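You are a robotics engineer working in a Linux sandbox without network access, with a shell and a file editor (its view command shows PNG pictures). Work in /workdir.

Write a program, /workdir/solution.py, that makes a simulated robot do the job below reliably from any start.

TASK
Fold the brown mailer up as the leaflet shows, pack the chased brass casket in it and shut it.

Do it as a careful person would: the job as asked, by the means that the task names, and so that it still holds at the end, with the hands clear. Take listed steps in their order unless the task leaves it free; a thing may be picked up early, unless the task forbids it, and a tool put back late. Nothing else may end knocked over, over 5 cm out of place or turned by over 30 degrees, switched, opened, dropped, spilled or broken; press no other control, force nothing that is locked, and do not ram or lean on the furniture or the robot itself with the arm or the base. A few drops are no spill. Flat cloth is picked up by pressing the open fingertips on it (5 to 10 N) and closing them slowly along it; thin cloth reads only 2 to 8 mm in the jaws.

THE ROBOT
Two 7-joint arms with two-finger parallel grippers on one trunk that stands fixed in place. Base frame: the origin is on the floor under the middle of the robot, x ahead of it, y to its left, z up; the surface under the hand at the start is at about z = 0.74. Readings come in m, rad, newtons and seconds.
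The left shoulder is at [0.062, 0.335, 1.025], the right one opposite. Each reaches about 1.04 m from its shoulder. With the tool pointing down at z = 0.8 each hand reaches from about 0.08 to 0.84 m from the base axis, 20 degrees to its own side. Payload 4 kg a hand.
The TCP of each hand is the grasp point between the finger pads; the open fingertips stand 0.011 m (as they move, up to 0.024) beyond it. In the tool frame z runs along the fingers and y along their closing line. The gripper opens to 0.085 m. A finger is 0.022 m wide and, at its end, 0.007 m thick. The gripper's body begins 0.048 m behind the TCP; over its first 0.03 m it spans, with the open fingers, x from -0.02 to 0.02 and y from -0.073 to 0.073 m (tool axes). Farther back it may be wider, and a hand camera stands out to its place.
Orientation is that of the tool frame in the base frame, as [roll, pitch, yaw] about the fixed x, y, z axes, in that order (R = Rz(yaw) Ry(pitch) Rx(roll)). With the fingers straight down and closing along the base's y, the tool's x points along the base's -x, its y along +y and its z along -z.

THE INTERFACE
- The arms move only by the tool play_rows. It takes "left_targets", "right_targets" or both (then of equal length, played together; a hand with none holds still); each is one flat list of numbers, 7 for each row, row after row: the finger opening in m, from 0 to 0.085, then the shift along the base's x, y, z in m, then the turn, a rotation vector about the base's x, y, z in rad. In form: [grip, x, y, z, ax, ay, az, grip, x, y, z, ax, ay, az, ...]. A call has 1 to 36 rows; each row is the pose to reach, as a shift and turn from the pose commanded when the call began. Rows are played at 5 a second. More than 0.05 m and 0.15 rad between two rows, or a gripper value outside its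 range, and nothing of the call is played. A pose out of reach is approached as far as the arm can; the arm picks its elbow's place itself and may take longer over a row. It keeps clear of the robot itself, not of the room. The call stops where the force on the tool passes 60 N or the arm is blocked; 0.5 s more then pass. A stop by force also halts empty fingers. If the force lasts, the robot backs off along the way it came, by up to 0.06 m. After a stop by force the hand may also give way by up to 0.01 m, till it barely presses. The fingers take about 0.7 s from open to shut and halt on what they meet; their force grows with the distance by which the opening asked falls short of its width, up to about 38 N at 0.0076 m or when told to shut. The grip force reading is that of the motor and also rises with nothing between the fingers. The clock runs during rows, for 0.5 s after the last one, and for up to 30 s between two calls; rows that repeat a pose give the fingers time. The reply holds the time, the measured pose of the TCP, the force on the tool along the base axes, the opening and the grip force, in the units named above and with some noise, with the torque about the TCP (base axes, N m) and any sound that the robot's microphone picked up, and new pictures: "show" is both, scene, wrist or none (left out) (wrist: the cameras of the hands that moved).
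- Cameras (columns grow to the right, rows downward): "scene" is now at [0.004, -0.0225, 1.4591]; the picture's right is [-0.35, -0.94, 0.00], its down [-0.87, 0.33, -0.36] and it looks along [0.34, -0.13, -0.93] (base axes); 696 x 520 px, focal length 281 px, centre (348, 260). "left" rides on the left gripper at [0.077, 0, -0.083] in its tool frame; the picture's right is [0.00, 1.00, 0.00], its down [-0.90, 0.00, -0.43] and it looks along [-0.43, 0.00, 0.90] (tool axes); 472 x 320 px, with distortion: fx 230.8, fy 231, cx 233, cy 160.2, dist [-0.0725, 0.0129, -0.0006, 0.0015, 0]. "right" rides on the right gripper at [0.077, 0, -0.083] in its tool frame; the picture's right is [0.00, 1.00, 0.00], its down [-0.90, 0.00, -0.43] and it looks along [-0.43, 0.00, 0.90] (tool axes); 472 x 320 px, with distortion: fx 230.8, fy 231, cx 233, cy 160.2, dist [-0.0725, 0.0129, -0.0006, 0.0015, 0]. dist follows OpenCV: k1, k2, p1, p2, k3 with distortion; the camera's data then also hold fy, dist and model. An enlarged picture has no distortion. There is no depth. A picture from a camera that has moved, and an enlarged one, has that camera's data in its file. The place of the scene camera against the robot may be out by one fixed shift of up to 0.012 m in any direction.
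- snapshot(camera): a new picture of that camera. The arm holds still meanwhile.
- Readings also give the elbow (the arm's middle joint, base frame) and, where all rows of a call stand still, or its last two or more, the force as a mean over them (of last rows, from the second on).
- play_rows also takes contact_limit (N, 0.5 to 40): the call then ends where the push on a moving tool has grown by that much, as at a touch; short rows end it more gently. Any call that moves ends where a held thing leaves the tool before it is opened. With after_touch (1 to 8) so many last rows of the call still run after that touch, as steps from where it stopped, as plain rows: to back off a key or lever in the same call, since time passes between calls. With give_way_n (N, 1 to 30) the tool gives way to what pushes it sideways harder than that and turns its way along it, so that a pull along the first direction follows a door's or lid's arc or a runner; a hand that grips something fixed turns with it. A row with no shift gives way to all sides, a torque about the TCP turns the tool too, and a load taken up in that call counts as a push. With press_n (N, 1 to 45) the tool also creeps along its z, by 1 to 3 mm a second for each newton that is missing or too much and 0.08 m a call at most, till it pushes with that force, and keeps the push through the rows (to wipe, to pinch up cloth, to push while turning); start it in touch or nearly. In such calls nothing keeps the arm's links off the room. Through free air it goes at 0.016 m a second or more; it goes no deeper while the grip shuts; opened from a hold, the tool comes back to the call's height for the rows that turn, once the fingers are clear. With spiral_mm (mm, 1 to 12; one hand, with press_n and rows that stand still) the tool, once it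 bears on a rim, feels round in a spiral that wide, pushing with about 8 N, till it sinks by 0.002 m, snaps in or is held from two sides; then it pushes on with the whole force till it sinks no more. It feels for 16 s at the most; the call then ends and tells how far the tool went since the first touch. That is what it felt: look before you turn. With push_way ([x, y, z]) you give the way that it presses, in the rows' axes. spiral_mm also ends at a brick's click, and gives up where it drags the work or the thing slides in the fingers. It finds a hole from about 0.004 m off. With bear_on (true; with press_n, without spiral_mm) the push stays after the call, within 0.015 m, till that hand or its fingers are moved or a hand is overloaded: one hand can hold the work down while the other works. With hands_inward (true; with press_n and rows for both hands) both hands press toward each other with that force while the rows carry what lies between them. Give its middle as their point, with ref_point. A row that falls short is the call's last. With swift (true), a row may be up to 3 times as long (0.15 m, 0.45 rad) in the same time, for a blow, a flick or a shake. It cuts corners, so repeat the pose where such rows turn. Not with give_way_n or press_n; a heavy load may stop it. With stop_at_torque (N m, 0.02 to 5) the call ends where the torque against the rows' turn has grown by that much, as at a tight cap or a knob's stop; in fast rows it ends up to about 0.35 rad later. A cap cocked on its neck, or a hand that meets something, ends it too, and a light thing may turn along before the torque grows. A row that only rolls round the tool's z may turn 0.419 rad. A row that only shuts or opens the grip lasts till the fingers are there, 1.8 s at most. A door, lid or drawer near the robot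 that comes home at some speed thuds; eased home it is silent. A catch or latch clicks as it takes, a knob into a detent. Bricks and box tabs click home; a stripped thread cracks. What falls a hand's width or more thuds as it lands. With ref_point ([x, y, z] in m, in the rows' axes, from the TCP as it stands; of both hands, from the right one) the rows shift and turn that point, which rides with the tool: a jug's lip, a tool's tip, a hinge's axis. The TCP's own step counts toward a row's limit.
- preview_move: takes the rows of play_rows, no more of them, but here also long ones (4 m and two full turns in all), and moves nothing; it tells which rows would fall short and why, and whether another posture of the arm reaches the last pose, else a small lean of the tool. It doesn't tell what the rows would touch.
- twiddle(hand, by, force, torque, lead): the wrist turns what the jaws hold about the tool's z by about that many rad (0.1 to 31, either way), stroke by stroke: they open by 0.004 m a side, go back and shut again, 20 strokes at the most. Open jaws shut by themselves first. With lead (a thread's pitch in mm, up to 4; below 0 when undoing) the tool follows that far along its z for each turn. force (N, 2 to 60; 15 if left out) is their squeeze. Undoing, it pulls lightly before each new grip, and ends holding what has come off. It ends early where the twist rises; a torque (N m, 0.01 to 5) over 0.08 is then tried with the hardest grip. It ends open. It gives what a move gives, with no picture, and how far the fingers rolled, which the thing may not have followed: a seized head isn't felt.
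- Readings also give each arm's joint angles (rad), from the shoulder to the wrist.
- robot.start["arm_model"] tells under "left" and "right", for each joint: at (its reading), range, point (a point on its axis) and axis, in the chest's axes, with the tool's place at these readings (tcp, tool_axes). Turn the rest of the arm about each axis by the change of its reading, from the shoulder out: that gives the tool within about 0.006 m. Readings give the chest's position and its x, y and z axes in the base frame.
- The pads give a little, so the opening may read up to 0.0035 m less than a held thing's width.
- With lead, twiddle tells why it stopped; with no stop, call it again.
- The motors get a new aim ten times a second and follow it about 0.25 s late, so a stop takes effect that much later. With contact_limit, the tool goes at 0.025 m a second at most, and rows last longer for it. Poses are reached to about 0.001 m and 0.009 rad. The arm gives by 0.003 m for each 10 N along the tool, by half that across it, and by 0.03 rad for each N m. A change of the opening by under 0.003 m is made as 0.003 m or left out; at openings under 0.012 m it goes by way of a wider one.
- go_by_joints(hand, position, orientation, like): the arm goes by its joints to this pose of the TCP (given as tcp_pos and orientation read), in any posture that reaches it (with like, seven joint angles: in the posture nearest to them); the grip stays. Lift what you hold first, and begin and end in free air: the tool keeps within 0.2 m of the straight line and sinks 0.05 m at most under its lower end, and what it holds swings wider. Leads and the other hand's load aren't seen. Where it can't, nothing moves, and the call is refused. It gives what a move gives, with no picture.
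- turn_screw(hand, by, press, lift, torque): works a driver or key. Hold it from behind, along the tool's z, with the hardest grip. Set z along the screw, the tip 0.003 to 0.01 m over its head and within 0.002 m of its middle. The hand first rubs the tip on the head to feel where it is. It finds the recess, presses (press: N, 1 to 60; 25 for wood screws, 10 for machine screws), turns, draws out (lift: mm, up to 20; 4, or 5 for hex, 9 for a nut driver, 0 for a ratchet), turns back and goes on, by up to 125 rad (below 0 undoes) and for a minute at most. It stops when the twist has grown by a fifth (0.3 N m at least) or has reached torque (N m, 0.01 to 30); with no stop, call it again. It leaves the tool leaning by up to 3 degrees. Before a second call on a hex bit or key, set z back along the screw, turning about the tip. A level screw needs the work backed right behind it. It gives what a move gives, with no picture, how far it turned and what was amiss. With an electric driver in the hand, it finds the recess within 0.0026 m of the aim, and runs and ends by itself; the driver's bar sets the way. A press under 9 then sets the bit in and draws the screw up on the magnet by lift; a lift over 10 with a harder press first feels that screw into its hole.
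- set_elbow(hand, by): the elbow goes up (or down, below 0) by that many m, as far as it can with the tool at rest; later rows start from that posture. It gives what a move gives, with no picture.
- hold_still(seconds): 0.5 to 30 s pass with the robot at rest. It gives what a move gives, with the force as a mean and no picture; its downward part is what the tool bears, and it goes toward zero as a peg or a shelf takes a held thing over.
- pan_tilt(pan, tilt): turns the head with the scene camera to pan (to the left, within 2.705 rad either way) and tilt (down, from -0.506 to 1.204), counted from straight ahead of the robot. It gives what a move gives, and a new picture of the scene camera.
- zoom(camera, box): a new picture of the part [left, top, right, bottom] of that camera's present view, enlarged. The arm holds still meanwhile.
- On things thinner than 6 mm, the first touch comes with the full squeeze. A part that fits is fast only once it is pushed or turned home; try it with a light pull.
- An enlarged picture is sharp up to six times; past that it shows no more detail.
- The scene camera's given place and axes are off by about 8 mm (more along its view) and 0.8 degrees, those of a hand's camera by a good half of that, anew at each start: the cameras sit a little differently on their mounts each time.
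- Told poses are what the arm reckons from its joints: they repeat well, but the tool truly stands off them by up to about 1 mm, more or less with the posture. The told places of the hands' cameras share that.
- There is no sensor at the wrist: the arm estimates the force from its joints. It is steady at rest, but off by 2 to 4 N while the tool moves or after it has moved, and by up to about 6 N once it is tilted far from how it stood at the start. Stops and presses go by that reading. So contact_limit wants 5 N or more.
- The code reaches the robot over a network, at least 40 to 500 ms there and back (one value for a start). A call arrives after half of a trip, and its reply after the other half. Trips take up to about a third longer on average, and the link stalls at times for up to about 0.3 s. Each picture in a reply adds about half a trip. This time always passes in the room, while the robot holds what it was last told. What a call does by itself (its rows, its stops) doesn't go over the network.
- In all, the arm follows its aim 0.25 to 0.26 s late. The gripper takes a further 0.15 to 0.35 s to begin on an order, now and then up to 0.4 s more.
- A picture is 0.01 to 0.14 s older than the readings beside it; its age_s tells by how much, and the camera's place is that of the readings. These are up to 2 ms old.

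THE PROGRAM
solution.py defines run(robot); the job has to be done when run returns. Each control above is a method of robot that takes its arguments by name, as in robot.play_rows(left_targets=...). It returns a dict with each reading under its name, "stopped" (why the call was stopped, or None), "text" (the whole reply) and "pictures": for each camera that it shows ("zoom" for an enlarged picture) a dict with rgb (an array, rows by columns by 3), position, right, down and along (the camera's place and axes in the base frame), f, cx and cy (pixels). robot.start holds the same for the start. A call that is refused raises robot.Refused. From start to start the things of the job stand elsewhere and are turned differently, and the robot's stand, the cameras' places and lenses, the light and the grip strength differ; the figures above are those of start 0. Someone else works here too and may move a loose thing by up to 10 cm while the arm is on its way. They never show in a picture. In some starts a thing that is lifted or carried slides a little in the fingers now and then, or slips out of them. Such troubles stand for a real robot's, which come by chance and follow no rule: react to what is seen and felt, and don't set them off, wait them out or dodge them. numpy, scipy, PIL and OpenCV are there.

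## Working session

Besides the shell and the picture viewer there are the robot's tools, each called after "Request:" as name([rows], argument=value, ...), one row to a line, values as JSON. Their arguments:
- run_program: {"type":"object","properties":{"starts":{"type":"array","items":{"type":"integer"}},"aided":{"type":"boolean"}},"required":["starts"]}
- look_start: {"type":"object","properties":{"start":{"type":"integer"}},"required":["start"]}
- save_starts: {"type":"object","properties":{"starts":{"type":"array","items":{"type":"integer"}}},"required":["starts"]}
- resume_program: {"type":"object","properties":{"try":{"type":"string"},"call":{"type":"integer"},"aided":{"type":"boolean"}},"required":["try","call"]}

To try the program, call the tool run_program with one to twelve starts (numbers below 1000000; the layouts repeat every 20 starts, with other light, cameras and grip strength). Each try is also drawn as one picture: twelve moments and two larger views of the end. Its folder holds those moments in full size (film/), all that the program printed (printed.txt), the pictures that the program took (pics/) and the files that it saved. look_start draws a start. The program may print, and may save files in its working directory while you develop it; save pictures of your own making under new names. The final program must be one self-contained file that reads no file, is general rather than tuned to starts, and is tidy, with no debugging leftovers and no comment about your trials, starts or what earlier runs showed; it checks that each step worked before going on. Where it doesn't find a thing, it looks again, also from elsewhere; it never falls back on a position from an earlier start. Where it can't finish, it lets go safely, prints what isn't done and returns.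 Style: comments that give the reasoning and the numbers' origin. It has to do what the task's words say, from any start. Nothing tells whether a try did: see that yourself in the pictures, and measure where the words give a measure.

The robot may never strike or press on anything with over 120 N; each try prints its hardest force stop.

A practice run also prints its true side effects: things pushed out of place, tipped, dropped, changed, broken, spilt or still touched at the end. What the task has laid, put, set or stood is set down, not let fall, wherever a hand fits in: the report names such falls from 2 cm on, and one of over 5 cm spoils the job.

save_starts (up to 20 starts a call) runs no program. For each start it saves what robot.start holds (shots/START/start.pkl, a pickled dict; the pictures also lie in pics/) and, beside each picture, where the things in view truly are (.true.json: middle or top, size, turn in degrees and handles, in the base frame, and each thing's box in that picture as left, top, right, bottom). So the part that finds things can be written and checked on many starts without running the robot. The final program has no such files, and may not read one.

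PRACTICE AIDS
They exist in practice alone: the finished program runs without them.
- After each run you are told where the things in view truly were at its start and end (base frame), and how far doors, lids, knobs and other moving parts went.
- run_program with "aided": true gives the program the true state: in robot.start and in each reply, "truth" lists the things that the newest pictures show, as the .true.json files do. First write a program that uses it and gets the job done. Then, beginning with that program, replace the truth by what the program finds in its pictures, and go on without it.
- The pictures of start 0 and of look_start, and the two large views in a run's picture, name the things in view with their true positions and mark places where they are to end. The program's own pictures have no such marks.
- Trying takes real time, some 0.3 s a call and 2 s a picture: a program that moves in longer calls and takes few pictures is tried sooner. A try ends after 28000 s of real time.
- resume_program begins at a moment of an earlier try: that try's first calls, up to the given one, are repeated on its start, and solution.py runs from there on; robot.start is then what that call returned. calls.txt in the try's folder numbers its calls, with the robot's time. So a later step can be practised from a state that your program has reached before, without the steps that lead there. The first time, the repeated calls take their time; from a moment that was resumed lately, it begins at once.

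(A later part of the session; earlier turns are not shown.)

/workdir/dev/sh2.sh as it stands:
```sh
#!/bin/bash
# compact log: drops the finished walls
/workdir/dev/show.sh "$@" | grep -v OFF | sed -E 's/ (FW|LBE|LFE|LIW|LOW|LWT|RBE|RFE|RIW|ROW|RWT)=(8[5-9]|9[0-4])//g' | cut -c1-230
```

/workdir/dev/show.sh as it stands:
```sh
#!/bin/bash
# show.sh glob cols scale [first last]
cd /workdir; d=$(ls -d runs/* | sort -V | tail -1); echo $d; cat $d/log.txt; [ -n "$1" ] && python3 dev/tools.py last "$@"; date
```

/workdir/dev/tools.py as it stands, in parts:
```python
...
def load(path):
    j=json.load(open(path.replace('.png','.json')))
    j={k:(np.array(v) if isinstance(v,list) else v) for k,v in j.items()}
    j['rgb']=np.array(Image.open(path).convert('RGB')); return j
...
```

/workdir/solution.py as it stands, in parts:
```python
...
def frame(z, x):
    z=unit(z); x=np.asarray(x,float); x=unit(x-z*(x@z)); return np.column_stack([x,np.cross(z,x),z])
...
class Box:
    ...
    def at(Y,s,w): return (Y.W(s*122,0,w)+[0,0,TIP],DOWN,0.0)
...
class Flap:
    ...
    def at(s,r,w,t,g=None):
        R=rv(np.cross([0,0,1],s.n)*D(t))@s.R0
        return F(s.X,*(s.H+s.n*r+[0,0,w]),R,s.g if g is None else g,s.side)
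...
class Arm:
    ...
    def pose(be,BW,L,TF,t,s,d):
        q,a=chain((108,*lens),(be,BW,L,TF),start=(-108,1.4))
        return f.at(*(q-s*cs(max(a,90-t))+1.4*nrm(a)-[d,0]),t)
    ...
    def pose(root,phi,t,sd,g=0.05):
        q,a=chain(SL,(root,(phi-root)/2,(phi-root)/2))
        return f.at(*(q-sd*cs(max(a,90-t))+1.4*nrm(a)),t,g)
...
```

Request:
resume_program(try="041_start0", call=309, aided=true)

```text
start 0: the program ran to its end; ended at 723 s after 10 calls; force stops 0; side effects: none; picture: runs/042_start0/film.png
truly, at the start (base frame, m): brown mailer middle [0.385, -0.175, 0.741], turned -42.0 degrees; chased brass casket middle [0.482, 0.148, 0.756], turned -176.0 degrees; brown mailer inside top [0.387, -0.172, 0.743], turned -42.0 degrees; brown mailer right inner wall middle [0.522, -0.299, 0.741], turned to 0.0 degrees (shut 90.0, open 0.0); brown mailer right wall top middle [0.499, -0.278, 0.741], turned to 0.0 degrees (shut 90.0, open 0.0); brown mailer right outer wall middle [0.475, -0.256, 0.741], turned to -0.0 degrees (shut 90.0, open 0.0); brown mailer right front ear middle [0.415, -0.311, 0.741], turned to -0.0 degrees (shut 90.0, open 0.0); brown mailer right back ear middle [0.523, -0.19, 0.741], turned to 0.0 degrees (shut 90.0, open 0.0); brown mailer right lid wing middle [0.571, -0.122, 0.741], turned to 0.0 degrees (shut 90.0, open 0.0); brown mailer tuck flap middle [0.546, 0.004, 0.741], turned to -0.0 degrees (shut 90.0, open 0.0); brown mailer front wall middle [0.33, -0.236, 0.741], turned to 0.0 degrees (shut 90.0, open 0.0); brown mailer back wall middle [0.44, -0.113, 0.741], turned to -0.0 degrees (shut 90.0, open 0.0); brown mailer left lid wing middle [0.418, 0.016, 0.741], turned to 0.0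 degrees (shut 90.0, open 0.0); brown mailer lid middle [0.494, -0.053, 0.741], turned to -0.0 degrees (shut 90.0, open 0.0); leaflet middle [0.798, -0.084, 0.873], turned -101.0 degrees; brown mailer left back ear middle [0.355, -0.038, 0.741], turned to 0.0 degrees (shut 90.0, open 0.0)
truly, at the end (base frame, m): brown mailer middle [0.456, -0.15, 0.741], turned -92.0 degrees; brown mailer inside top [0.46, -0.15, 0.743], turned -92.0 degrees; brown mailer left wall top middle [0.459, -0.06, 0.798], turned to 92.7 degrees (shut 90.0, open 0.0); brown mailer right wall top middle [0.452, -0.24, 0.798], turned to 92.5 degrees (shut 90.0, open 0.0); brown mailer left outer wall middle [0.459, -0.057, 0.77], turned to 89.5 degrees (shut 90.0, open 0.0); brown mailer left inner wall middle [0.459, -0.064, 0.77], turned to 86.5 degrees (shut 90.0, open 0.0); brown mailer right outer wall middle [0.452, -0.244, 0.77], turned to 89.5 degrees (shut 90.0, open 0.0); brown mailer left lid wing middle [0.459, -0.073, 0.776], turned to 102.0 degrees (shut 90.0, open 0.0); brown mailer right front ear middle [0.422, -0.239, 0.769], turned to 89.5 degrees (shut 90.0, open 0.0); brown mailer right inner wall middle [0.453, -0.237, 0.77], turned to 86.8 degrees (shut 90.0, open 0.0); brown mailer right lid wing middle [0.454, -0.228, 0.776], turned to 102.0 degrees (shut 90.0, open 0.0); brown mailer left front ear middle [0.428, -0.059, 0.769], turned to 89.5 degrees (shut 90.0, open 0.0); brown mailer lid middle [0.456, -0.15, 0.796], turned to 91.5 degrees (shut 90.0, open 0.0); brown mailer back wall middle [0.509, -0.152, 0.77], turned to 91.0 degrees (shut 90.0, open 0.0); brown mailer front wall middle [0.402, -0.148, 0.77], turned to 89.4 degrees (shut 90.0, open 0.0);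 brown mailer tuck flap middle [0.405, -0.148, 0.769], turned to 88.0 degrees (shut 90.0, open 0.0)
truly, parts that move: brown mailer right inner wall turns from 90 (shut) to 0 (open) degrees: 0 at the start, 0 to 86.8 on the way, 86.8 at the end; brown mailer right wall top turns from 90 (shut) to 0 (open) degrees: 0 at the start, 0 to 92.5 on the way, 92.5 at the end; brown mailer right outer wall turns from 90 (shut) to 0 (open) degrees: -0 at the start, -0 to 89.5 on the way, 89.5 at the end; brown mailer right front ear turns from 90 (shut) to 0 (open) degrees: -0 at the start, -0 to 89.5 on the way, 89.5 at the end; brown mailer right back ear turns from 90 (shut) to 0 (open) degrees: 0 at the start, 0 to 0 on the way, 0 at the end; brown mailer right lid wing turns from 90 (shut) to 0 (open) degrees: 0 at the start, 0 to 102.2 on the way, 102 at the end; brown mailer tuck flap turns from 90 (shut) to 0 (open) degrees: -0 at the start, -0 to 108.2 on the way, 88 at the end; brown mailer front wall turns from 90 (shut) to 0 (open) degrees: 0 at the start, 0 to 89.5 on the way, 89.4 at the end
```

```bash
cd /workdir; dev/sh2.sh '*zoom*' 3 0.8
```

```text
runs/042_start0
2 begin BW=90 LLW=102 L=70 RLW=102 TF=106 [0.455, -0.15, 0.741] -92.0 0
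3 off r err [-0.   1.  -0.3] o 0.0 F [-0.9 -0.2  0.4] | BW=90 LLW=102 L=69 RLW=102 TF=102 | box [-0.  0.] -0.2 0 
4 down r err [ 0.2  0.7 -0.8] o 0.0 F [ 0.2 -0.3  2.8] | BW=91 LLW=102 L=86 RLW=102 TF=94 | box [0. 1.] -0.2 0 
5 press [  0.1 -24.8  55.8] r err [0.2 0.1 6. ] o 0.0 F [ 2.6 -4.  18.5] | BW=91 LLW=102 L=92 RLW=102 TF=88 | box [-0.  1.] -0.2 0 
6 up r err [0. 0. 0.] o 0.0 F [ 0.3  0.4 -0.8] | BW=91 LLW=102 L=92 RLW=102 TF=88 | box [-0.  1.] -0.2 0 
8 shut BW=91 LLW=102 L=92 RLW=102 TF=88 [0.456, -0.15, 0.741] -92.0 0
10 later BW=91 LLW=102 L=92 RLW=102 TF=88 [0.456, -0.15, 0.741] -92.0 0
/workdir/runs/042_start0 4
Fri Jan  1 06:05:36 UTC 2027
```

View /workdir/pics/m.png

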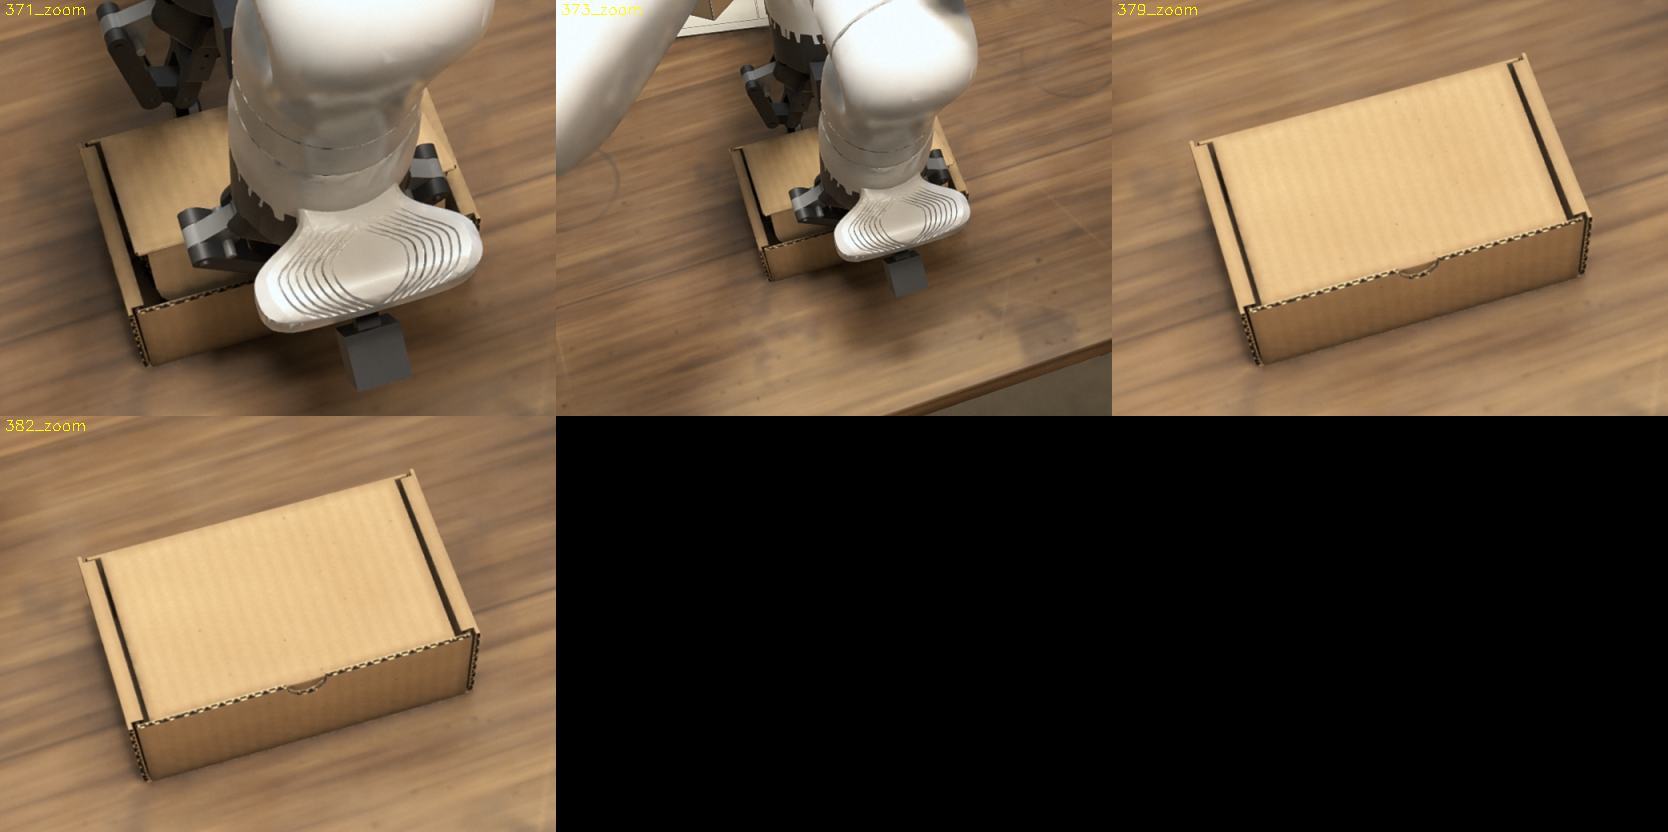

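```bash
cd /workdir
cat dev/tools.py dev/e9.py dev/kin.py; python3 - <<'E'
import json,glob
for n in range(20):
    T={}
    for f in glob.glob(f'/workdir/shots/{n}/pics/*.true.json'):
        d=json.load(open(f)); d=d if isinstance(d,list) else d.get('things',d)
        for t in d: T[t['name']]=t
    m=T['brown mailer']; c=T.get('chased brass casket',{}); l=T.get('leaflet',{})
    print(n,m['centre'],m['yaw'],'|',c.get('centre'),c.get('yaw'),c.get('size'),'|',l.get('centre'),l.get('yaw'),l.get('size'),[k for k in T if 'mailer' not in k and k not in('leaflet','chased brass casket')])
E
```

```text
import numpy as np, cv2, json, glob, sys, os
from PIL import Image
def load(path):
    j=json.load(open(path.replace('.png','.json')))
    j={k:(np.array(v) if isinstance(v,list) else v) for k,v in j.items()}
    j['rgb']=np.array(Image.open(path).convert('RGB')); return j
def project(c,P):
    d=P-c['position']; z=d@c['along']; x=d@c['right']/z; y=d@c['down']/z
    if 'dist' in c:
        k1,k2,p1,p2,k3=c['dist']; r2=x*x+y*y; k=1+k1*r2+k2*r2**2+k3*r2**3
        x,y=x*k+2*p1*x*y+p2*(r2+2*x*x), y*k+p1*(r2+2*y*y)+2*p2*x*y
    return np.stack([c['cx']+c['f']*x, c['cy']+c.get('fy',c['f'])*y],-1)
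def ortho(c,centre,yaw,ur,vr,res,z=0.743):
    u=np.arange(ur[0],ur[1],res); v=np.arange(vr[1],vr[0],-res); U,V=np.meshgrid(u,v); a=np.radians(yaw)
    P=np.stack([centre[0]+U*np.cos(a)-V*np.sin(a),centre[1]+U*np.sin(a)+V*np.cos(a),U*0+z],-1)
    m=project(c,P).astype(np.float32)
    return cv2.remap(c['rgb'],m[...,0],m[...,1],cv2.INTER_CUBIC)
def montage(paths,out,cols=3,scale=1.0,label=True):
    ims=[np.array(Image.open(p).convert('RGB')) for p in paths]
    W=int(max(i.shape[1] for i in ims)*scale); H=int(max(i.shape[0] for i in ims)*scale)
    rows=(len(ims)+cols-1)//cols; M=np.zeros((rows*H,cols*W,3),np.uint8)
    for k,(p,i) in enumerate(zip(paths,ims)):
        i=cv2.resize(i,None,fx=scale,fy=scale,interpolation=cv2.INTER_AREA)[:H,:W].copy()
        if label: cv2.putText(i,os.path.basename(p)[:-4],(4,14),0,0.5,(255,255,0),1)
        M[k//cols*H:k//cols*H+i.shape[0],k%cols*W:k%cols*W+i.shape[1]]=i
    Image.fromarray(M).save(out)
if __name__=='__main__':
    # tools.py RUN glob cols scale [first last]
    run=sorted(glob.glob(f'/workdir/runs/{sys.argv[1]}*'))[-1] if sys.argv[1]!='last' else sorted(glob.glob('/workdir/runs/*'),key=lambda p:int(os.path.basename(p).split('_')[0]))[-1]
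    ps=sorted(glob.glob(f'{run}/pics/{sys.argv[2]}.png'))
    ps=[p for p in ps if not os.path.basename(p).startswith('000')]
    if len(sys.argv)>5: ps=ps[int(sys.argv[5]):(int(sys.argv[6]) if len(sys.argv)>6 else None)]
    montage(ps,'/workdir/pics/m.png',int(sys.argv[3]),float(sys.argv[4])); print(run,len(ps))
def run(robot):
    b=Bot(robot); X=boxof(b)
    X2=Box([0.345,-0.13],-90)
    for k in range(4):
        if np.linalg.norm(X.c-X2.c)<0.006 and abs(yawof(X)+90)<2: break
        slide(b,X,Box(X.c+1.4*(X2.c-X.c),yawof(X)+1.4*(-90-yawof(X))) if k else X2)
        park(b,X2,'left','right')
        look(b,'slid'); X=boxof(b)
    hold(b,X,'left',-55,-25,ry(-25)@V,N=20)
    U=frame([0,0,-1],[-1,0,0])  # y=+v
    R=rx(-7)@U; g=0.05; u=25
    b.go(right=[F(X,u,272,100,R,g,1)]); log(jn(b))
    scoop(b,X,'right',(u,265.5),(0,1),R,1,d=3)
    b.play({'right':[F(X,u,*(np.array([215.5,0.5])+47.5*cs(a)),R,g,1) for a in np.linspace(0,75,26)[1:]]})
    look(b,'tuck up',half=0.3)
    b.go(right=[F(X,u,218,42,U,g,1),F(X,u,218,24,U,g,1),X.P(u,215.5,24,U,g)],step=0.008)
    b.go(right=[X.P(u,215.5,22,U,g-0.01*k) for k in range(6)]+[X.P(u,215.5,22,U,0)]*2)
    log(rd(b,'right')); look(b,'pinched',half=0.3)
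    def chain(a,l,t):  # absolute angles of wall, lid, tuck
        q=np.array([54,1.4])+57*cs(a)+104.5*cs(l)+20.6*cs(t)
        return X.P(u,*q,rx(t-90)@U,0)
    def run_chain(a,c,n):
        b.go(right=[chain(*(np.array(a)+(np.array(c)-a)*t)) for t in np.linspace(0,1,n+1)[1:]])
        log(c,fb(b,X,'right'),fb(b,X,'left'),jn(b)); look(b,'chain',half=0.3); return c
    s=(0,0,90)
    for c in ((40,60,90),(80,100,100),(110,130,120)): s=run_chain(s,c,10)
    b.call('hold_still',seconds=3)
    for c in ((45,45,80),(55,40,80),(90,55,80),(130,85,90),(157,105,100)): s=run_chain(s,c,10)
class Arm:
    def __init__(s,start,h):
        m=start['arm_model'][h]; s.q0=np.array(m['at']); s.lim=np.array(m['range']); s.pt=np.array(m['point']); s.ax=np.array([unit(a) for a in m['axis']])
        s.tcp=np.array(m['tcp']); s.R0=Rot.from_matrix(np.array(m['tool_axes']).T).as_matrix(); s.o=np.array(start['chest position']); s.C=np.array(start['chest axes']).T
    def fk(s,q):
        R=s.C.copy(); t=s.o.copy(); P=[]; A=[]
        for p,a,d in zip(s.pt,s.ax,q-s.q0):
            P.append(R@p+t); A.append(R@a); Q=rv(a*d); t=t+R@(p-Q@p); R=R@Q
        return R@s.tcp+t,R@s.R0,np.array(P),np.array(A)
    def jac(s,q):
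        p,R,P,A=s.fk(q); return p,R,P,np.vstack([np.cross(A,p-P).T,A.T])
    def follow(s,q,p1,R1,n=30):
        q=np.array(q,float)
        for k in range(n):
            p,R,P,J=s.jac(q); e=np.r_[p1-p,rlog(R1@R.T)]
            q=q+J.T@np.linalg.solve(J@J.T+1e-4*np.eye(6),e/max(1,n-5-k))
        return q
    def solve(s,p1,R1,q,side,out=0.0):
        """joint angles for a tool pose with the elbow as high as it goes, `out` m outside of that"""
        from scipy.optimize import least_squares
        def res(x):
            p,R,P,A=s.fk(x); w=unit(P[5]-P[1]); lat=unit(np.cross([0,0,1],w))*side
            return np.r_[(p-p1)*100,rlog(R@R1.T)*30,((P[3]-P[1])@lat-out)*3,(x-q)*0.02]
        r=least_squares(res,np.clip(q,s.lim[:,0]+.11,s.lim[:,1]-.11),bounds=(s.lim[:,0]+.1,s.lim[:,1]-.1))
        return r.x,np.linalg.norm(r.fun[:6])
def jump(b,h,pose,out=0.0):
    A=b.arm[h]; q0=np.array(b.last[h+'_joint angles']); side=1 if h=='left' else -1
    q,e=A.solve(pose[0],pose[1],q0,side,out)
    r=b.call('go_by_joints',hand=h,position=pose[0].tolist(),orientation=Rot.from_matrix(pose[1]).as_euler('xyz').tolist(),like=q.tolist())
    b.cmd[h][:2]=pose[:2]
    log('jump',h,round(e,3),q.round(2),np.round(b.last[h+'_joint angles'],2),np.round(b.last[h+'_elbow'],2),(b.meas(h)[0]-pose[0]).round(4),extra(r))
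0 [0.385, -0.175, 0.741] -42.0 | [0.482, 0.148, 0.756] -176.0 [0.092, 0.052, 0.031] | [0.798, -0.084, 0.873] -101.0 [0.42, 0.193, 0.265] []
1 [0.393, -0.074, 0.741] -107.0 | [0.472, 0.204, 0.756] 112.0 [0.092, 0.052, 0.031] | None None None []
2 [0.402, -0.013, 0.741] -120.0 | [0.421, 0.274, 0.756] 143.0 [0.092, 0.052, 0.031] | None None None []
3 [0.391, -0.149, 0.741] -79.0 | [0.418, 0.166, 0.756] -116.0 [0.092, 0.052, 0.031] | [0.794, -0.2, 0.873] -78.0 [0.42, 0.193, 0.265] []
4 [0.408, -0.219, 0.741] -106.0 | [0.444, 0.188, 0.756] -119.0 [0.092, 0.052, 0.031] | None None None []
5 [0.431, -0.103, 0.741] -76.0 | [0.408, 0.206, 0.756] -35.0 [0.092, 0.052, 0.031] | None None None []
6 [0.4, -0.114, 0.741] -117.0 | [0.464, 0.247, 0.756] 113.0 [0.092, 0.052, 0.031] | None None None []
7 [0.389, -0.129, 0.741] -99.0 | [0.429, 0.223, 0.756] 130.0 [0.092, 0.052, 0.031] | None None None []
8 [0.346, -0.039, 0.741] -82.0 | [0.355, 0.221, 0.756] -42.0 [0.092, 0.052, 0.031] | None None None []
9 [0.422, -0.143, 0.741] -120.0 | [0.473, 0.155, 0.756] 142.0 [0.092, 0.052, 0.031] | None None None []
10 [0.433, -0.209, 0.741] -65.0 | [0.51, 0.154, 0.756] -97.0 [0.092, 0.052, 0.031] | None None None []
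11 [0.425, -0.164, 0.741] -101.0 | [0.441, 0.222, 0.756] 111.0 [0.092, 0.052, 0.031] | None None None []
12 [0.465, -0.12, 0.741] -109.0 | [0.531, 0.255, 0.756] -119.0 [0.092, 0.052, 0.031] | None None None []
13 [0.444, -0.134, 0.741] -101.0 | [0.419, 0.208, 0.756] 87.0 [0.092, 0.052, 0.031] | None None None []
14 [0.382, -0.059, 0.741] -61.0 | [0.394, 0.219, 0.756] -38.0 [0.092, 0.052, 0.031] | None None None []
15 [0.328, -0.224, 0.741] -61.0 | [0.402, 0.182, 0.756] 173.0 [0.092, 0.052, 0.031] | [0.763, -0.233, 0.873] -104.0 [0.42, 0.193, 0.265] []
16 [0.393, -0.098, 0.741] -89.0 | [0.482, 0.241, 0.756] 25.0 [0.092, 0.052, 0.031] | None None None []
17 [0.373, -0.172, 0.741] -70.0 | [0.392, 0.19, 0.756] -85.0 [0.092, 0.052, 0.031] | None None None []
18 [0.434, -0.125, 0.741] -94.0 | [0.466, 0.178, 0.756] 32.0 [0.092, 0.052, 0.031] | None None None []
19 [0.446, -0.093, 0.741] -78.0 | [0.527, 0.199, 0.756] -119.0 [0.092, 0.052, 0.031] | None None None []
```

View /workdir/pics/o.png

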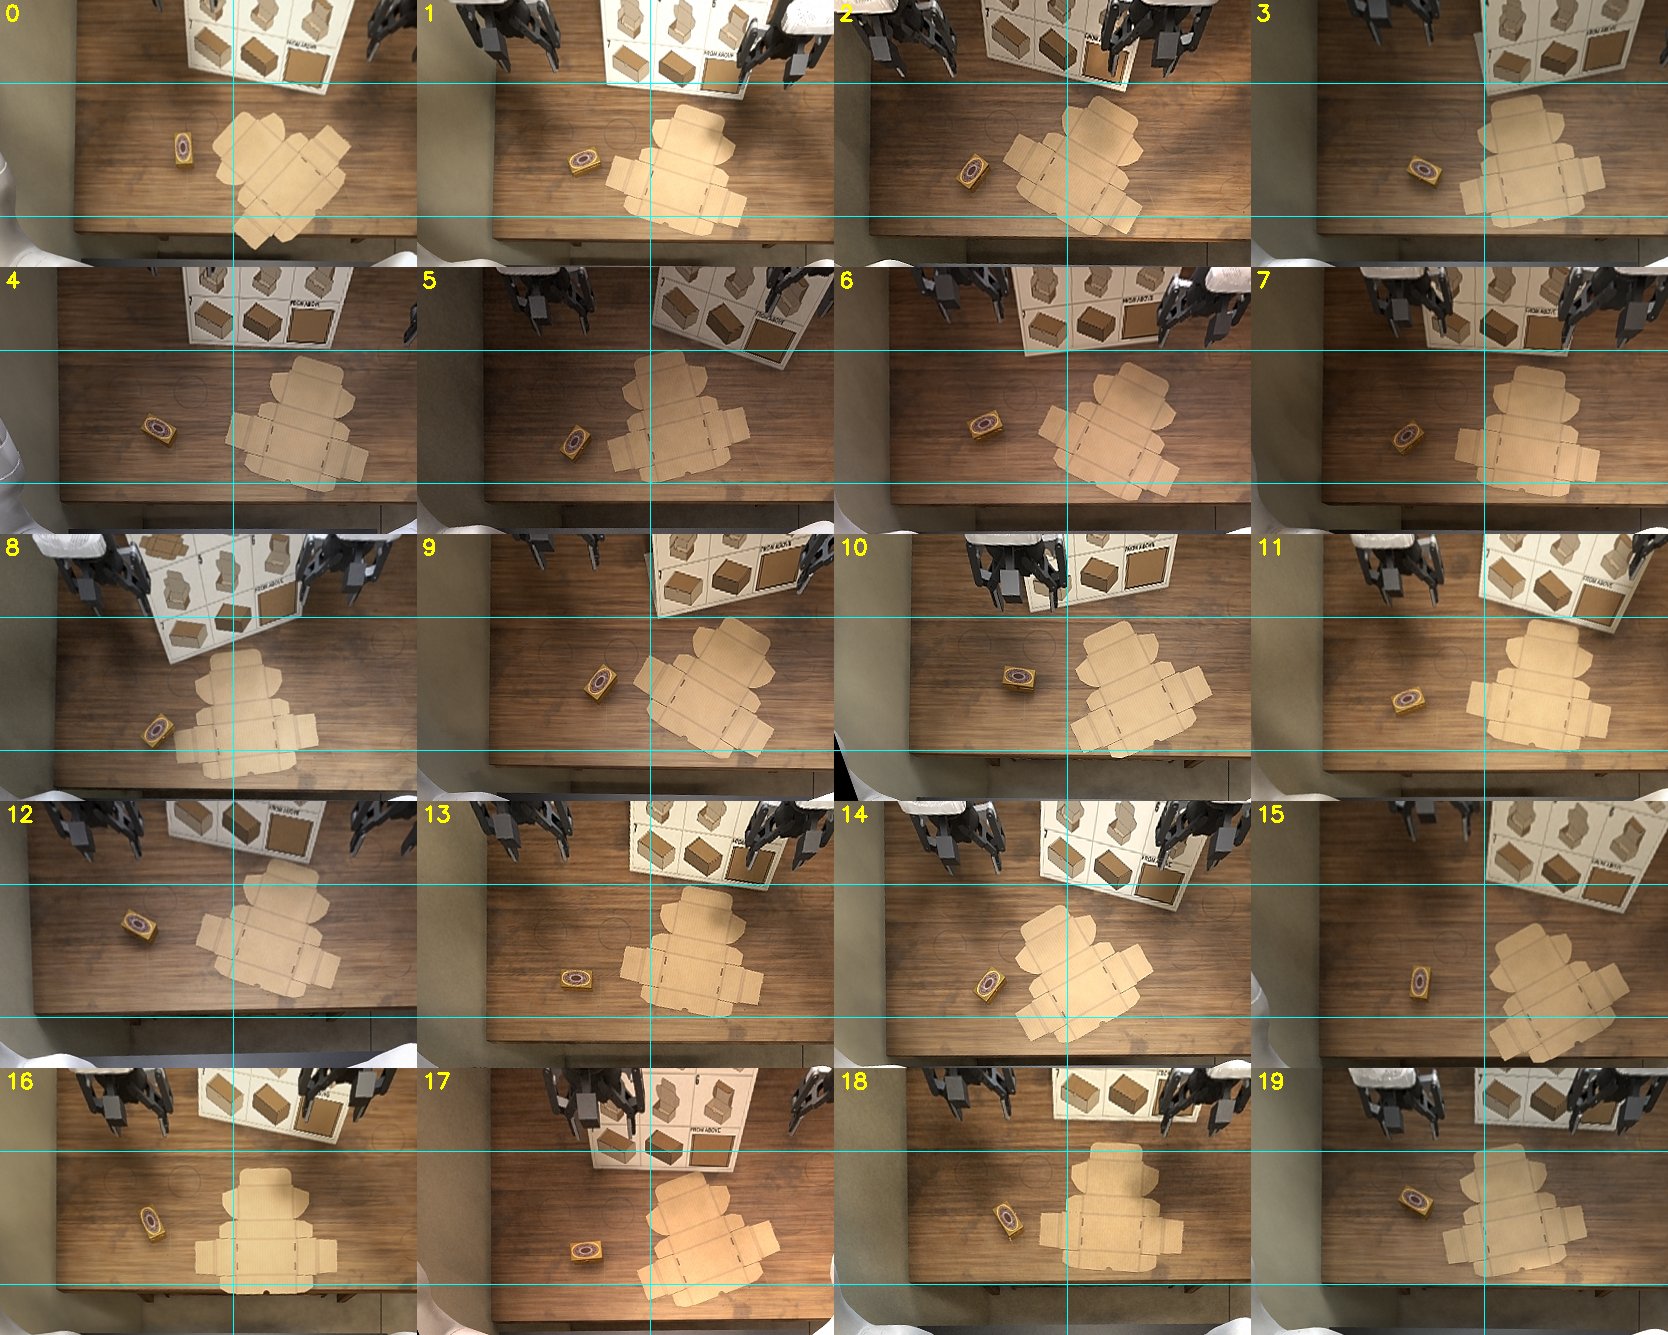

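```bash
cd /workdir; mkdir -p src
cat > src/a_base.py <<'E'
"""Fold a roll-end mailer (FEFCO 0427) as its leaflet shows, pack the casket and shut the lid.

Lengths are in mm and angles in degrees, except in the calls to the robot. The mailer's own frame has
u to its right, v toward its lid and w up from the table, with the origin under the middle of its base.
A side is +1 (right) or -1 (left), an end +1 (back) or -1 (front).
"""
import re
from collections import namedtuple

import cv2
import numpy as np
from scipy.spatial.transform import Rotation

TABLE = 740.0                    # height of the table top
CARD = 2.8                       # thickness of the board; its creases lie half way up
CASKET = np.array([92.0, 52.0, 31.0])
HAND = {1: "right", -1: "left"}
END = {1: "back", -1: "front"}
EX, EY, EZ = np.eye(3)


class Setback(Exception):
    """A step did not go as planned."""


# ---------------------------------------------------------------- geometry

def sin(a):
    return np.sin(np.radians(a))


def cos(a):
    return np.cos(np.radians(a))


def polar(a):
    return np.array([cos(a), sin(a)])


def unit(v):
    return np.asarray(v, float) / np.linalg.norm(v)


def wrap(a, period=360.0):
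    return (a + period / 2) % period - period / 2


def turn(axis, a=1.0):
    """Rotation by a degrees about an axis; the axis' length scales the angle."""
    return Rotation.from_rotvec(np.asarray(axis, float) * np.radians(a)).as_matrix()


def rotvec(R):
    return Rotation.from_matrix(R).as_rotvec()


def aim(z, x):
    """Tool axes with the fingers along z and the camera on the side of x."""
    z = unit(z)
    x = unit(x - z * np.dot(x, z))
    return np.column_stack([x, np.cross(z, x), z])


def down(roll=0.0, front=0.0, right=0.0):
    """Fingers down, closing along u, camera toward the robot; then rolled anticlockwise and leant,
    wrist first, toward the mailer's front and right."""
    return turn(EX, front) @ turn(EY, right) @ turn(EZ, roll) @ aim(-EZ, -EY)


def blend(keys, n):
    """The first key and n even steps from each key to the next."""
    keys = np.array(keys, float)
    return [keys[0]] + [a + (b - a) * t for a, b in zip(keys, keys[1:]) for t in np.arange(1, n + 1) / n]


def reach_of(opening):
    """How far the fingertips stand beyond the TCP: they swing forward as they shut."""
    return np.interp(opening, [20, 35, 50, 70, 85], [24.4, 23.2, 21.3, 16.8, 11.3])


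class Pose(namedtuple("Pose", "tcp R opening")):
    @property
    def tip(self):
        return self.tcp + self.R[:, 2] * reach_of(self.opening)

    def moved(self, shift):
        return self._replace(tcp=self.tcp + shift)

    def opened(self, opening):
        return self._replace(opening=opening)


class Frame:
    """A place on the table: x, y and the turn of its u axis in the robot's base frame."""

    def __init__(self, x, y, yaw):
        self.place = np.array([x, y, yaw], float)
        self.origin = np.array([x, y, TABLE])
        self.R = turn(EZ, yaw)

    def world(self, points):
        return self.origin + np.asarray(points, float) @ self.R.T

    def local(self, points):
        return (points - self.origin) @ self.R

    def tip(self, point, R, opening=0.0):
        """The pose that puts the middle between the fingertips at a point of this frame."""
        R = self.R @ R
        return Pose(self.world(point) - R[:, 2] * reach_of(opening), R, opening)


# ---------------------------------------------------------------- the arms

class Arms:
    """Plays absolute poses; the robot wants them relative to the pose last commanded."""

    def __init__(self, robot):
        self.robot = robot
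        self.reply = robot.start
        self.sent = {h: self.measured(h) for h in HAND.values()}
        self.clicks = 0

    def call(self, name, **arguments):
        try:
            reply = getattr(self.robot, name)(**arguments)
        except self.robot.Refused as why:
            raise Setback(f"{name} was refused: {why}") from why
        if "left_tcp_pos" in reply:
            self.reply = reply
        for heard in re.findall(r"heard:(.*)", reply["text"]):
            self.clicks += heard.count("click")
        return reply

    def measured(self, hand):
        R = Rotation.from_euler("xyz", self.reply[hand + "_orientation"]).as_matrix()
        return Pose(np.array(self.reply[hand + "_tcp_pos"]) * 1000, R, self.opening(hand))

    def opening(self, hand):
        return float(np.clip(self.reply[hand + "_opening"] * 1000, 0, 85))

    def resync(self, hand):
        self.sent[hand] = self.measured(hand).opened(self.sent[hand].opening)

    def wait(self, seconds):
        return self.call("hold_still", seconds=seconds)

    def rows(self, hand, poses, step):
        """Straight lines through the poses, within the robot's 0.15 rad a row."""
        rows, a = [], self.sent[hand]
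        for b in poses:
            swing = rotvec(b.R @ a.R.T)
            n = max(1, int(np.ceil(max(np.linalg.norm(b.tcp - a.tcp) / step, np.linalg.norm(swing) / 0.14))))
            rows += [Pose(a.tcp + (b.tcp - a.tcp) * t, turn(swing, np.degrees(t)) @ a.R,
                          a.opening + (b.opening - a.opening) * t) for t in np.arange(1, n + 1) / n]
            a = b
        return rows

    def go(self, paths, step=40.0, holding=False, **options):
        """Takes each hand through its poses, step mm a row. True if a touch ended the move."""
        rows = {h: self.rows(h, poses, step) for h, poses in paths.items()}
        total = max(len(r) for r in rows.values())
        rows = {h: r + r[-1:] * (total - len(r)) for h, r in rows.items()}
        done = 0
        while done < total:
            batch = {h: r[done:done + 36] for h, r in rows.items()}
            targets = {h + "_targets": [float(x) for p in r for x in (
                np.clip(p.opening, 0, 85) / 1000, *(p.tcp - self.sent[h].tcp) / 1000,
                *rotvec(p.R @ self.sent[h].R.T))] for h, r in batch.items()}
            reply = self.call("play_rows", **targets, **options)
            for h, r in batch.items():
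                self.sent[h] = r[-1]
            why = reply["stopped"] or ("a pose is out of reach" if "out of reach" in reply["text"] else None)
            if why:
                for h in rows:
                    self.resync(h)
                if "contact_limit" in options and "as was asked" in why:
                    return True
                row = re.search(r"row (\d+)", why)
                if holding or "left the tool" not in why or not row:
                    raise Setback(why)
                # Springy card that slips off a finger reads as a lost load: go on from there.
                rest = {h: r[min(done + int(row[1]), total) - 1:] for h, r in rows.items()}
                return self.go(rest, step, **options)
            if "press_n" in options:
                # The commanded pose has crept down, to 0.3 mm a newton under the measured one.
                for h in rows:
                    sunk = self.measured(h).tcp[2] - self.sent[h].tcp[2] - 0.3 * options["press_n"]
                    self.sent[h] = self.sent[h].moved(EZ * sunk)
            done += 36
        return False

    def move(self, hand, poses, step=40.0, **options):
        return self.go({hand: poses}, step, **options)

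    def grip(self, hand, opening, rows=4, **options):
        """Opens or shuts on the spot; what the fingers then read."""
        self.move(hand, [self.sent[hand].opened(opening)] * rows, **options)
        return self.opening(hand)

    def press(self, hand, newtons, rows=4, **options):
        self.move(hand, [self.sent[hand]] * rows, press_n=newtons, push_way=[0, 0, -1], **options)

    def lift(self, *hands, by=30.0):
        """Straight up off a press, which leaves the commanded pose unknown until the hand is free."""
        self.go({h: [self.sent[h].moved(EZ * by)] for h in hands}, 10)
        for h in hands:
            self.resync(h)

    def insist(self, hand, pose):
        """The arm gives under a sideways load: command past the pose until the tip is there."""
        for _ in range(3):
            lag = pose.tip - self.measured(hand).opened(pose.opening).tip
            if np.linalg.norm(lag) < 1.2:
                break
            past = self.sent[hand].tcp - pose.tcp + 1.25 * lag
            self.move(hand, [pose.moved(past * min(1, 22 / np.linalg.norm(past)))], 4)

E
cat > src/z_collect.py <<'E'
import pickle
def run(robot):
    A=Arms(robot); out={'start':{k:v for k,v in robot.start.items() if k!='pictures'}}; T={}
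    def note(r):
        for t in r.get('truth') or []: T[t['name']]=t
    note(robot.start)
    W=Frame(0,0,-90)
    A.go({'left':[W.tip((-220,330,235),down(),85)],'right':[W.tip((400,330,235),down(),85)]})
    r=A.call('pan_tilt',pan=-0.2,tilt=1.1); note(r); cam={'scene':r['pictures']['scene']}
    out['wide']=r['pictures']['scene']
    for h in ('left','right'): cam[h]=robot.start['pictures'][h]
    def zoom(name,pts):
        c=cam[name]
        if name=='scene': o=np.array(c['position'])*1000; R=np.array([c['right'],c['down'],c['along']]).T
        else:
            p=A.measured(name); o=p.tcp+p.R@[77,0,-83]; R=p.R@np.array([[0,1,0],[-.902,0,-.431],[-.431,0,.902]]).T
        d=(pts-o)@R; q=d[:,:2]/d[:,2:]*c['f']+[c['cx'],c['cy']]; H,Wd=c['rgb'].shape[:2]
        lo=np.clip(q.min(0),0,[Wd,H]); hi=np.clip(q.max(0),0,[Wd,H])
        r=A.call('zoom',camera=name,box=[int(x) for x in (*lo,*hi)]); note(r)
        return dict(name=name,pic=r['pictures']['zoom'],reply={k:v for k,v in A.reply.items() if k not in('pictures','truth')})
    out['over']=zoom('scene',W.world([(u,v,0) for u in(-420,520) for v in(130,850)]))
    m=T['brown mailer']; X=Frame(m['centre'][0]*1000,m['centre'][1]*1000,m['yaw'])
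    pts=X.world([(u,v,0) for u,v in((-240,-70),(240,-70),(-240,70),(240,70),(-150,-130),(150,-130),(-100,290),(100,290))])
    out['cal']=[zoom('scene',pts)]
    c=X.world((0,50,0)); C=Frame(c[0],c[1],-90)
    for s in(1,-1):
        h=HAND[s]
        for roll,at in((0,(0,-50,270)),(90,(-50,0,270)),(170,(0,30,270))):
            A.move(h,[C.tip((s*at[0],at[1],at[2]),down(-s*roll),85)]); out['cal'].append(zoom(h,pts))
        A.move(h,[C.tip((s*150,-20,270),down(-s*85),85),W.tip((400 if s>0 else -220,330,235),down(),85)])
    X0=Frame(*X.place[:2],-90)
    A.go({'left':[X0.tip((-290,-60,190),down(right=-15),85)],'right':[X0.tip((260,-60,190),down(right=15),85)]})
    out['park']=[zoom(n,pts) for n in('scene','left','right')]
    k=np.array(T['chased brass casket']['centre'])*1000; K=Frame(k[0],k[1],-90); pts=K.world([(u,v,15) for u in(-110,110) for v in(-90,90)])
    out['casket']=[zoom('scene',pts)]
    A.move('left',[K.tip((0,0,130),down(),85)]); out['casket'].append(zoom('left',pts))
    out['truth']=T
    pickle.dump(out,open('data.pkl','wb'))
E
cat > dev/b.sh <<'E'
#!/bin/bash
cd /workdir; cat "$@" > solution.py; python3 -c "import ast;ast.parse(open('solution.py').read())"
E
chmod +x dev/b.sh; dev/b.sh src/a_base.py src/z_collect.py; grep -h -o "stopped in row[^|]*" runs/0[23]*/log.txt | sed 's/row [0-9]*/row N/' | cut -c1-130 | sort | uniq -c; grep -h STOP runs/*/log.txt | sed 's/STOP [0-9]*//; s/row [0-9]*/row N/' | sort | uniq -c
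```

```text
      6 stopped in row N (left hand): the arm was blocked (upper arm on something outside); the co
      5 stopped in row N (left hand): the arm was blocked (upper arm on something outside); the commanded pose is now the measured one
      3 stopped in row N (left hand): the arm was blocked; the commanded pose is now the measured 
      2 stopped in row N (left hand): the arm was blocked; the commanded pose is now the measured one
      3 stopped in row N (left hand): the force on the tool changed by as much as was asked; the commanded pose now lies on the row's line
      1 stopped in row N (left hand): the held thing left the tool; the commanded pose is now the 
      1 stopped in row N (left hand): the held thing left the tool; the commanded pose is now the measured one
      7 stopped in row N (right hand): the force on the tool changed by as much as was asked; the commanded pose now lies on the row's lin
      1     stopped in row N (left hand): the arm was blocked (upper arm on someth
      6     stopped in row N (left hand): the arm was blocked (upper arm on something outside); the co
      3     stopped in row N (left hand): the arm was blocked; the commanded pose is now the measured 
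     15     stopped in row N (left hand): the force on the tool changed by as much
      3     stopped in row N (left hand): the held thing left the tool; the comman
      1     stopped in row N (left hand): the held thing left the tool; the commanded pose is now the 
      6     stopped in row N (right hand): the force on the tool changed by as mu
     47     stopped in row N (right hand): the force on the tool changed by as muc
      5     stopped in row N (right hand): the force on the tool changed by as much as was asked; the commanded pose now lies on the row's line, as far along as the tool got
```

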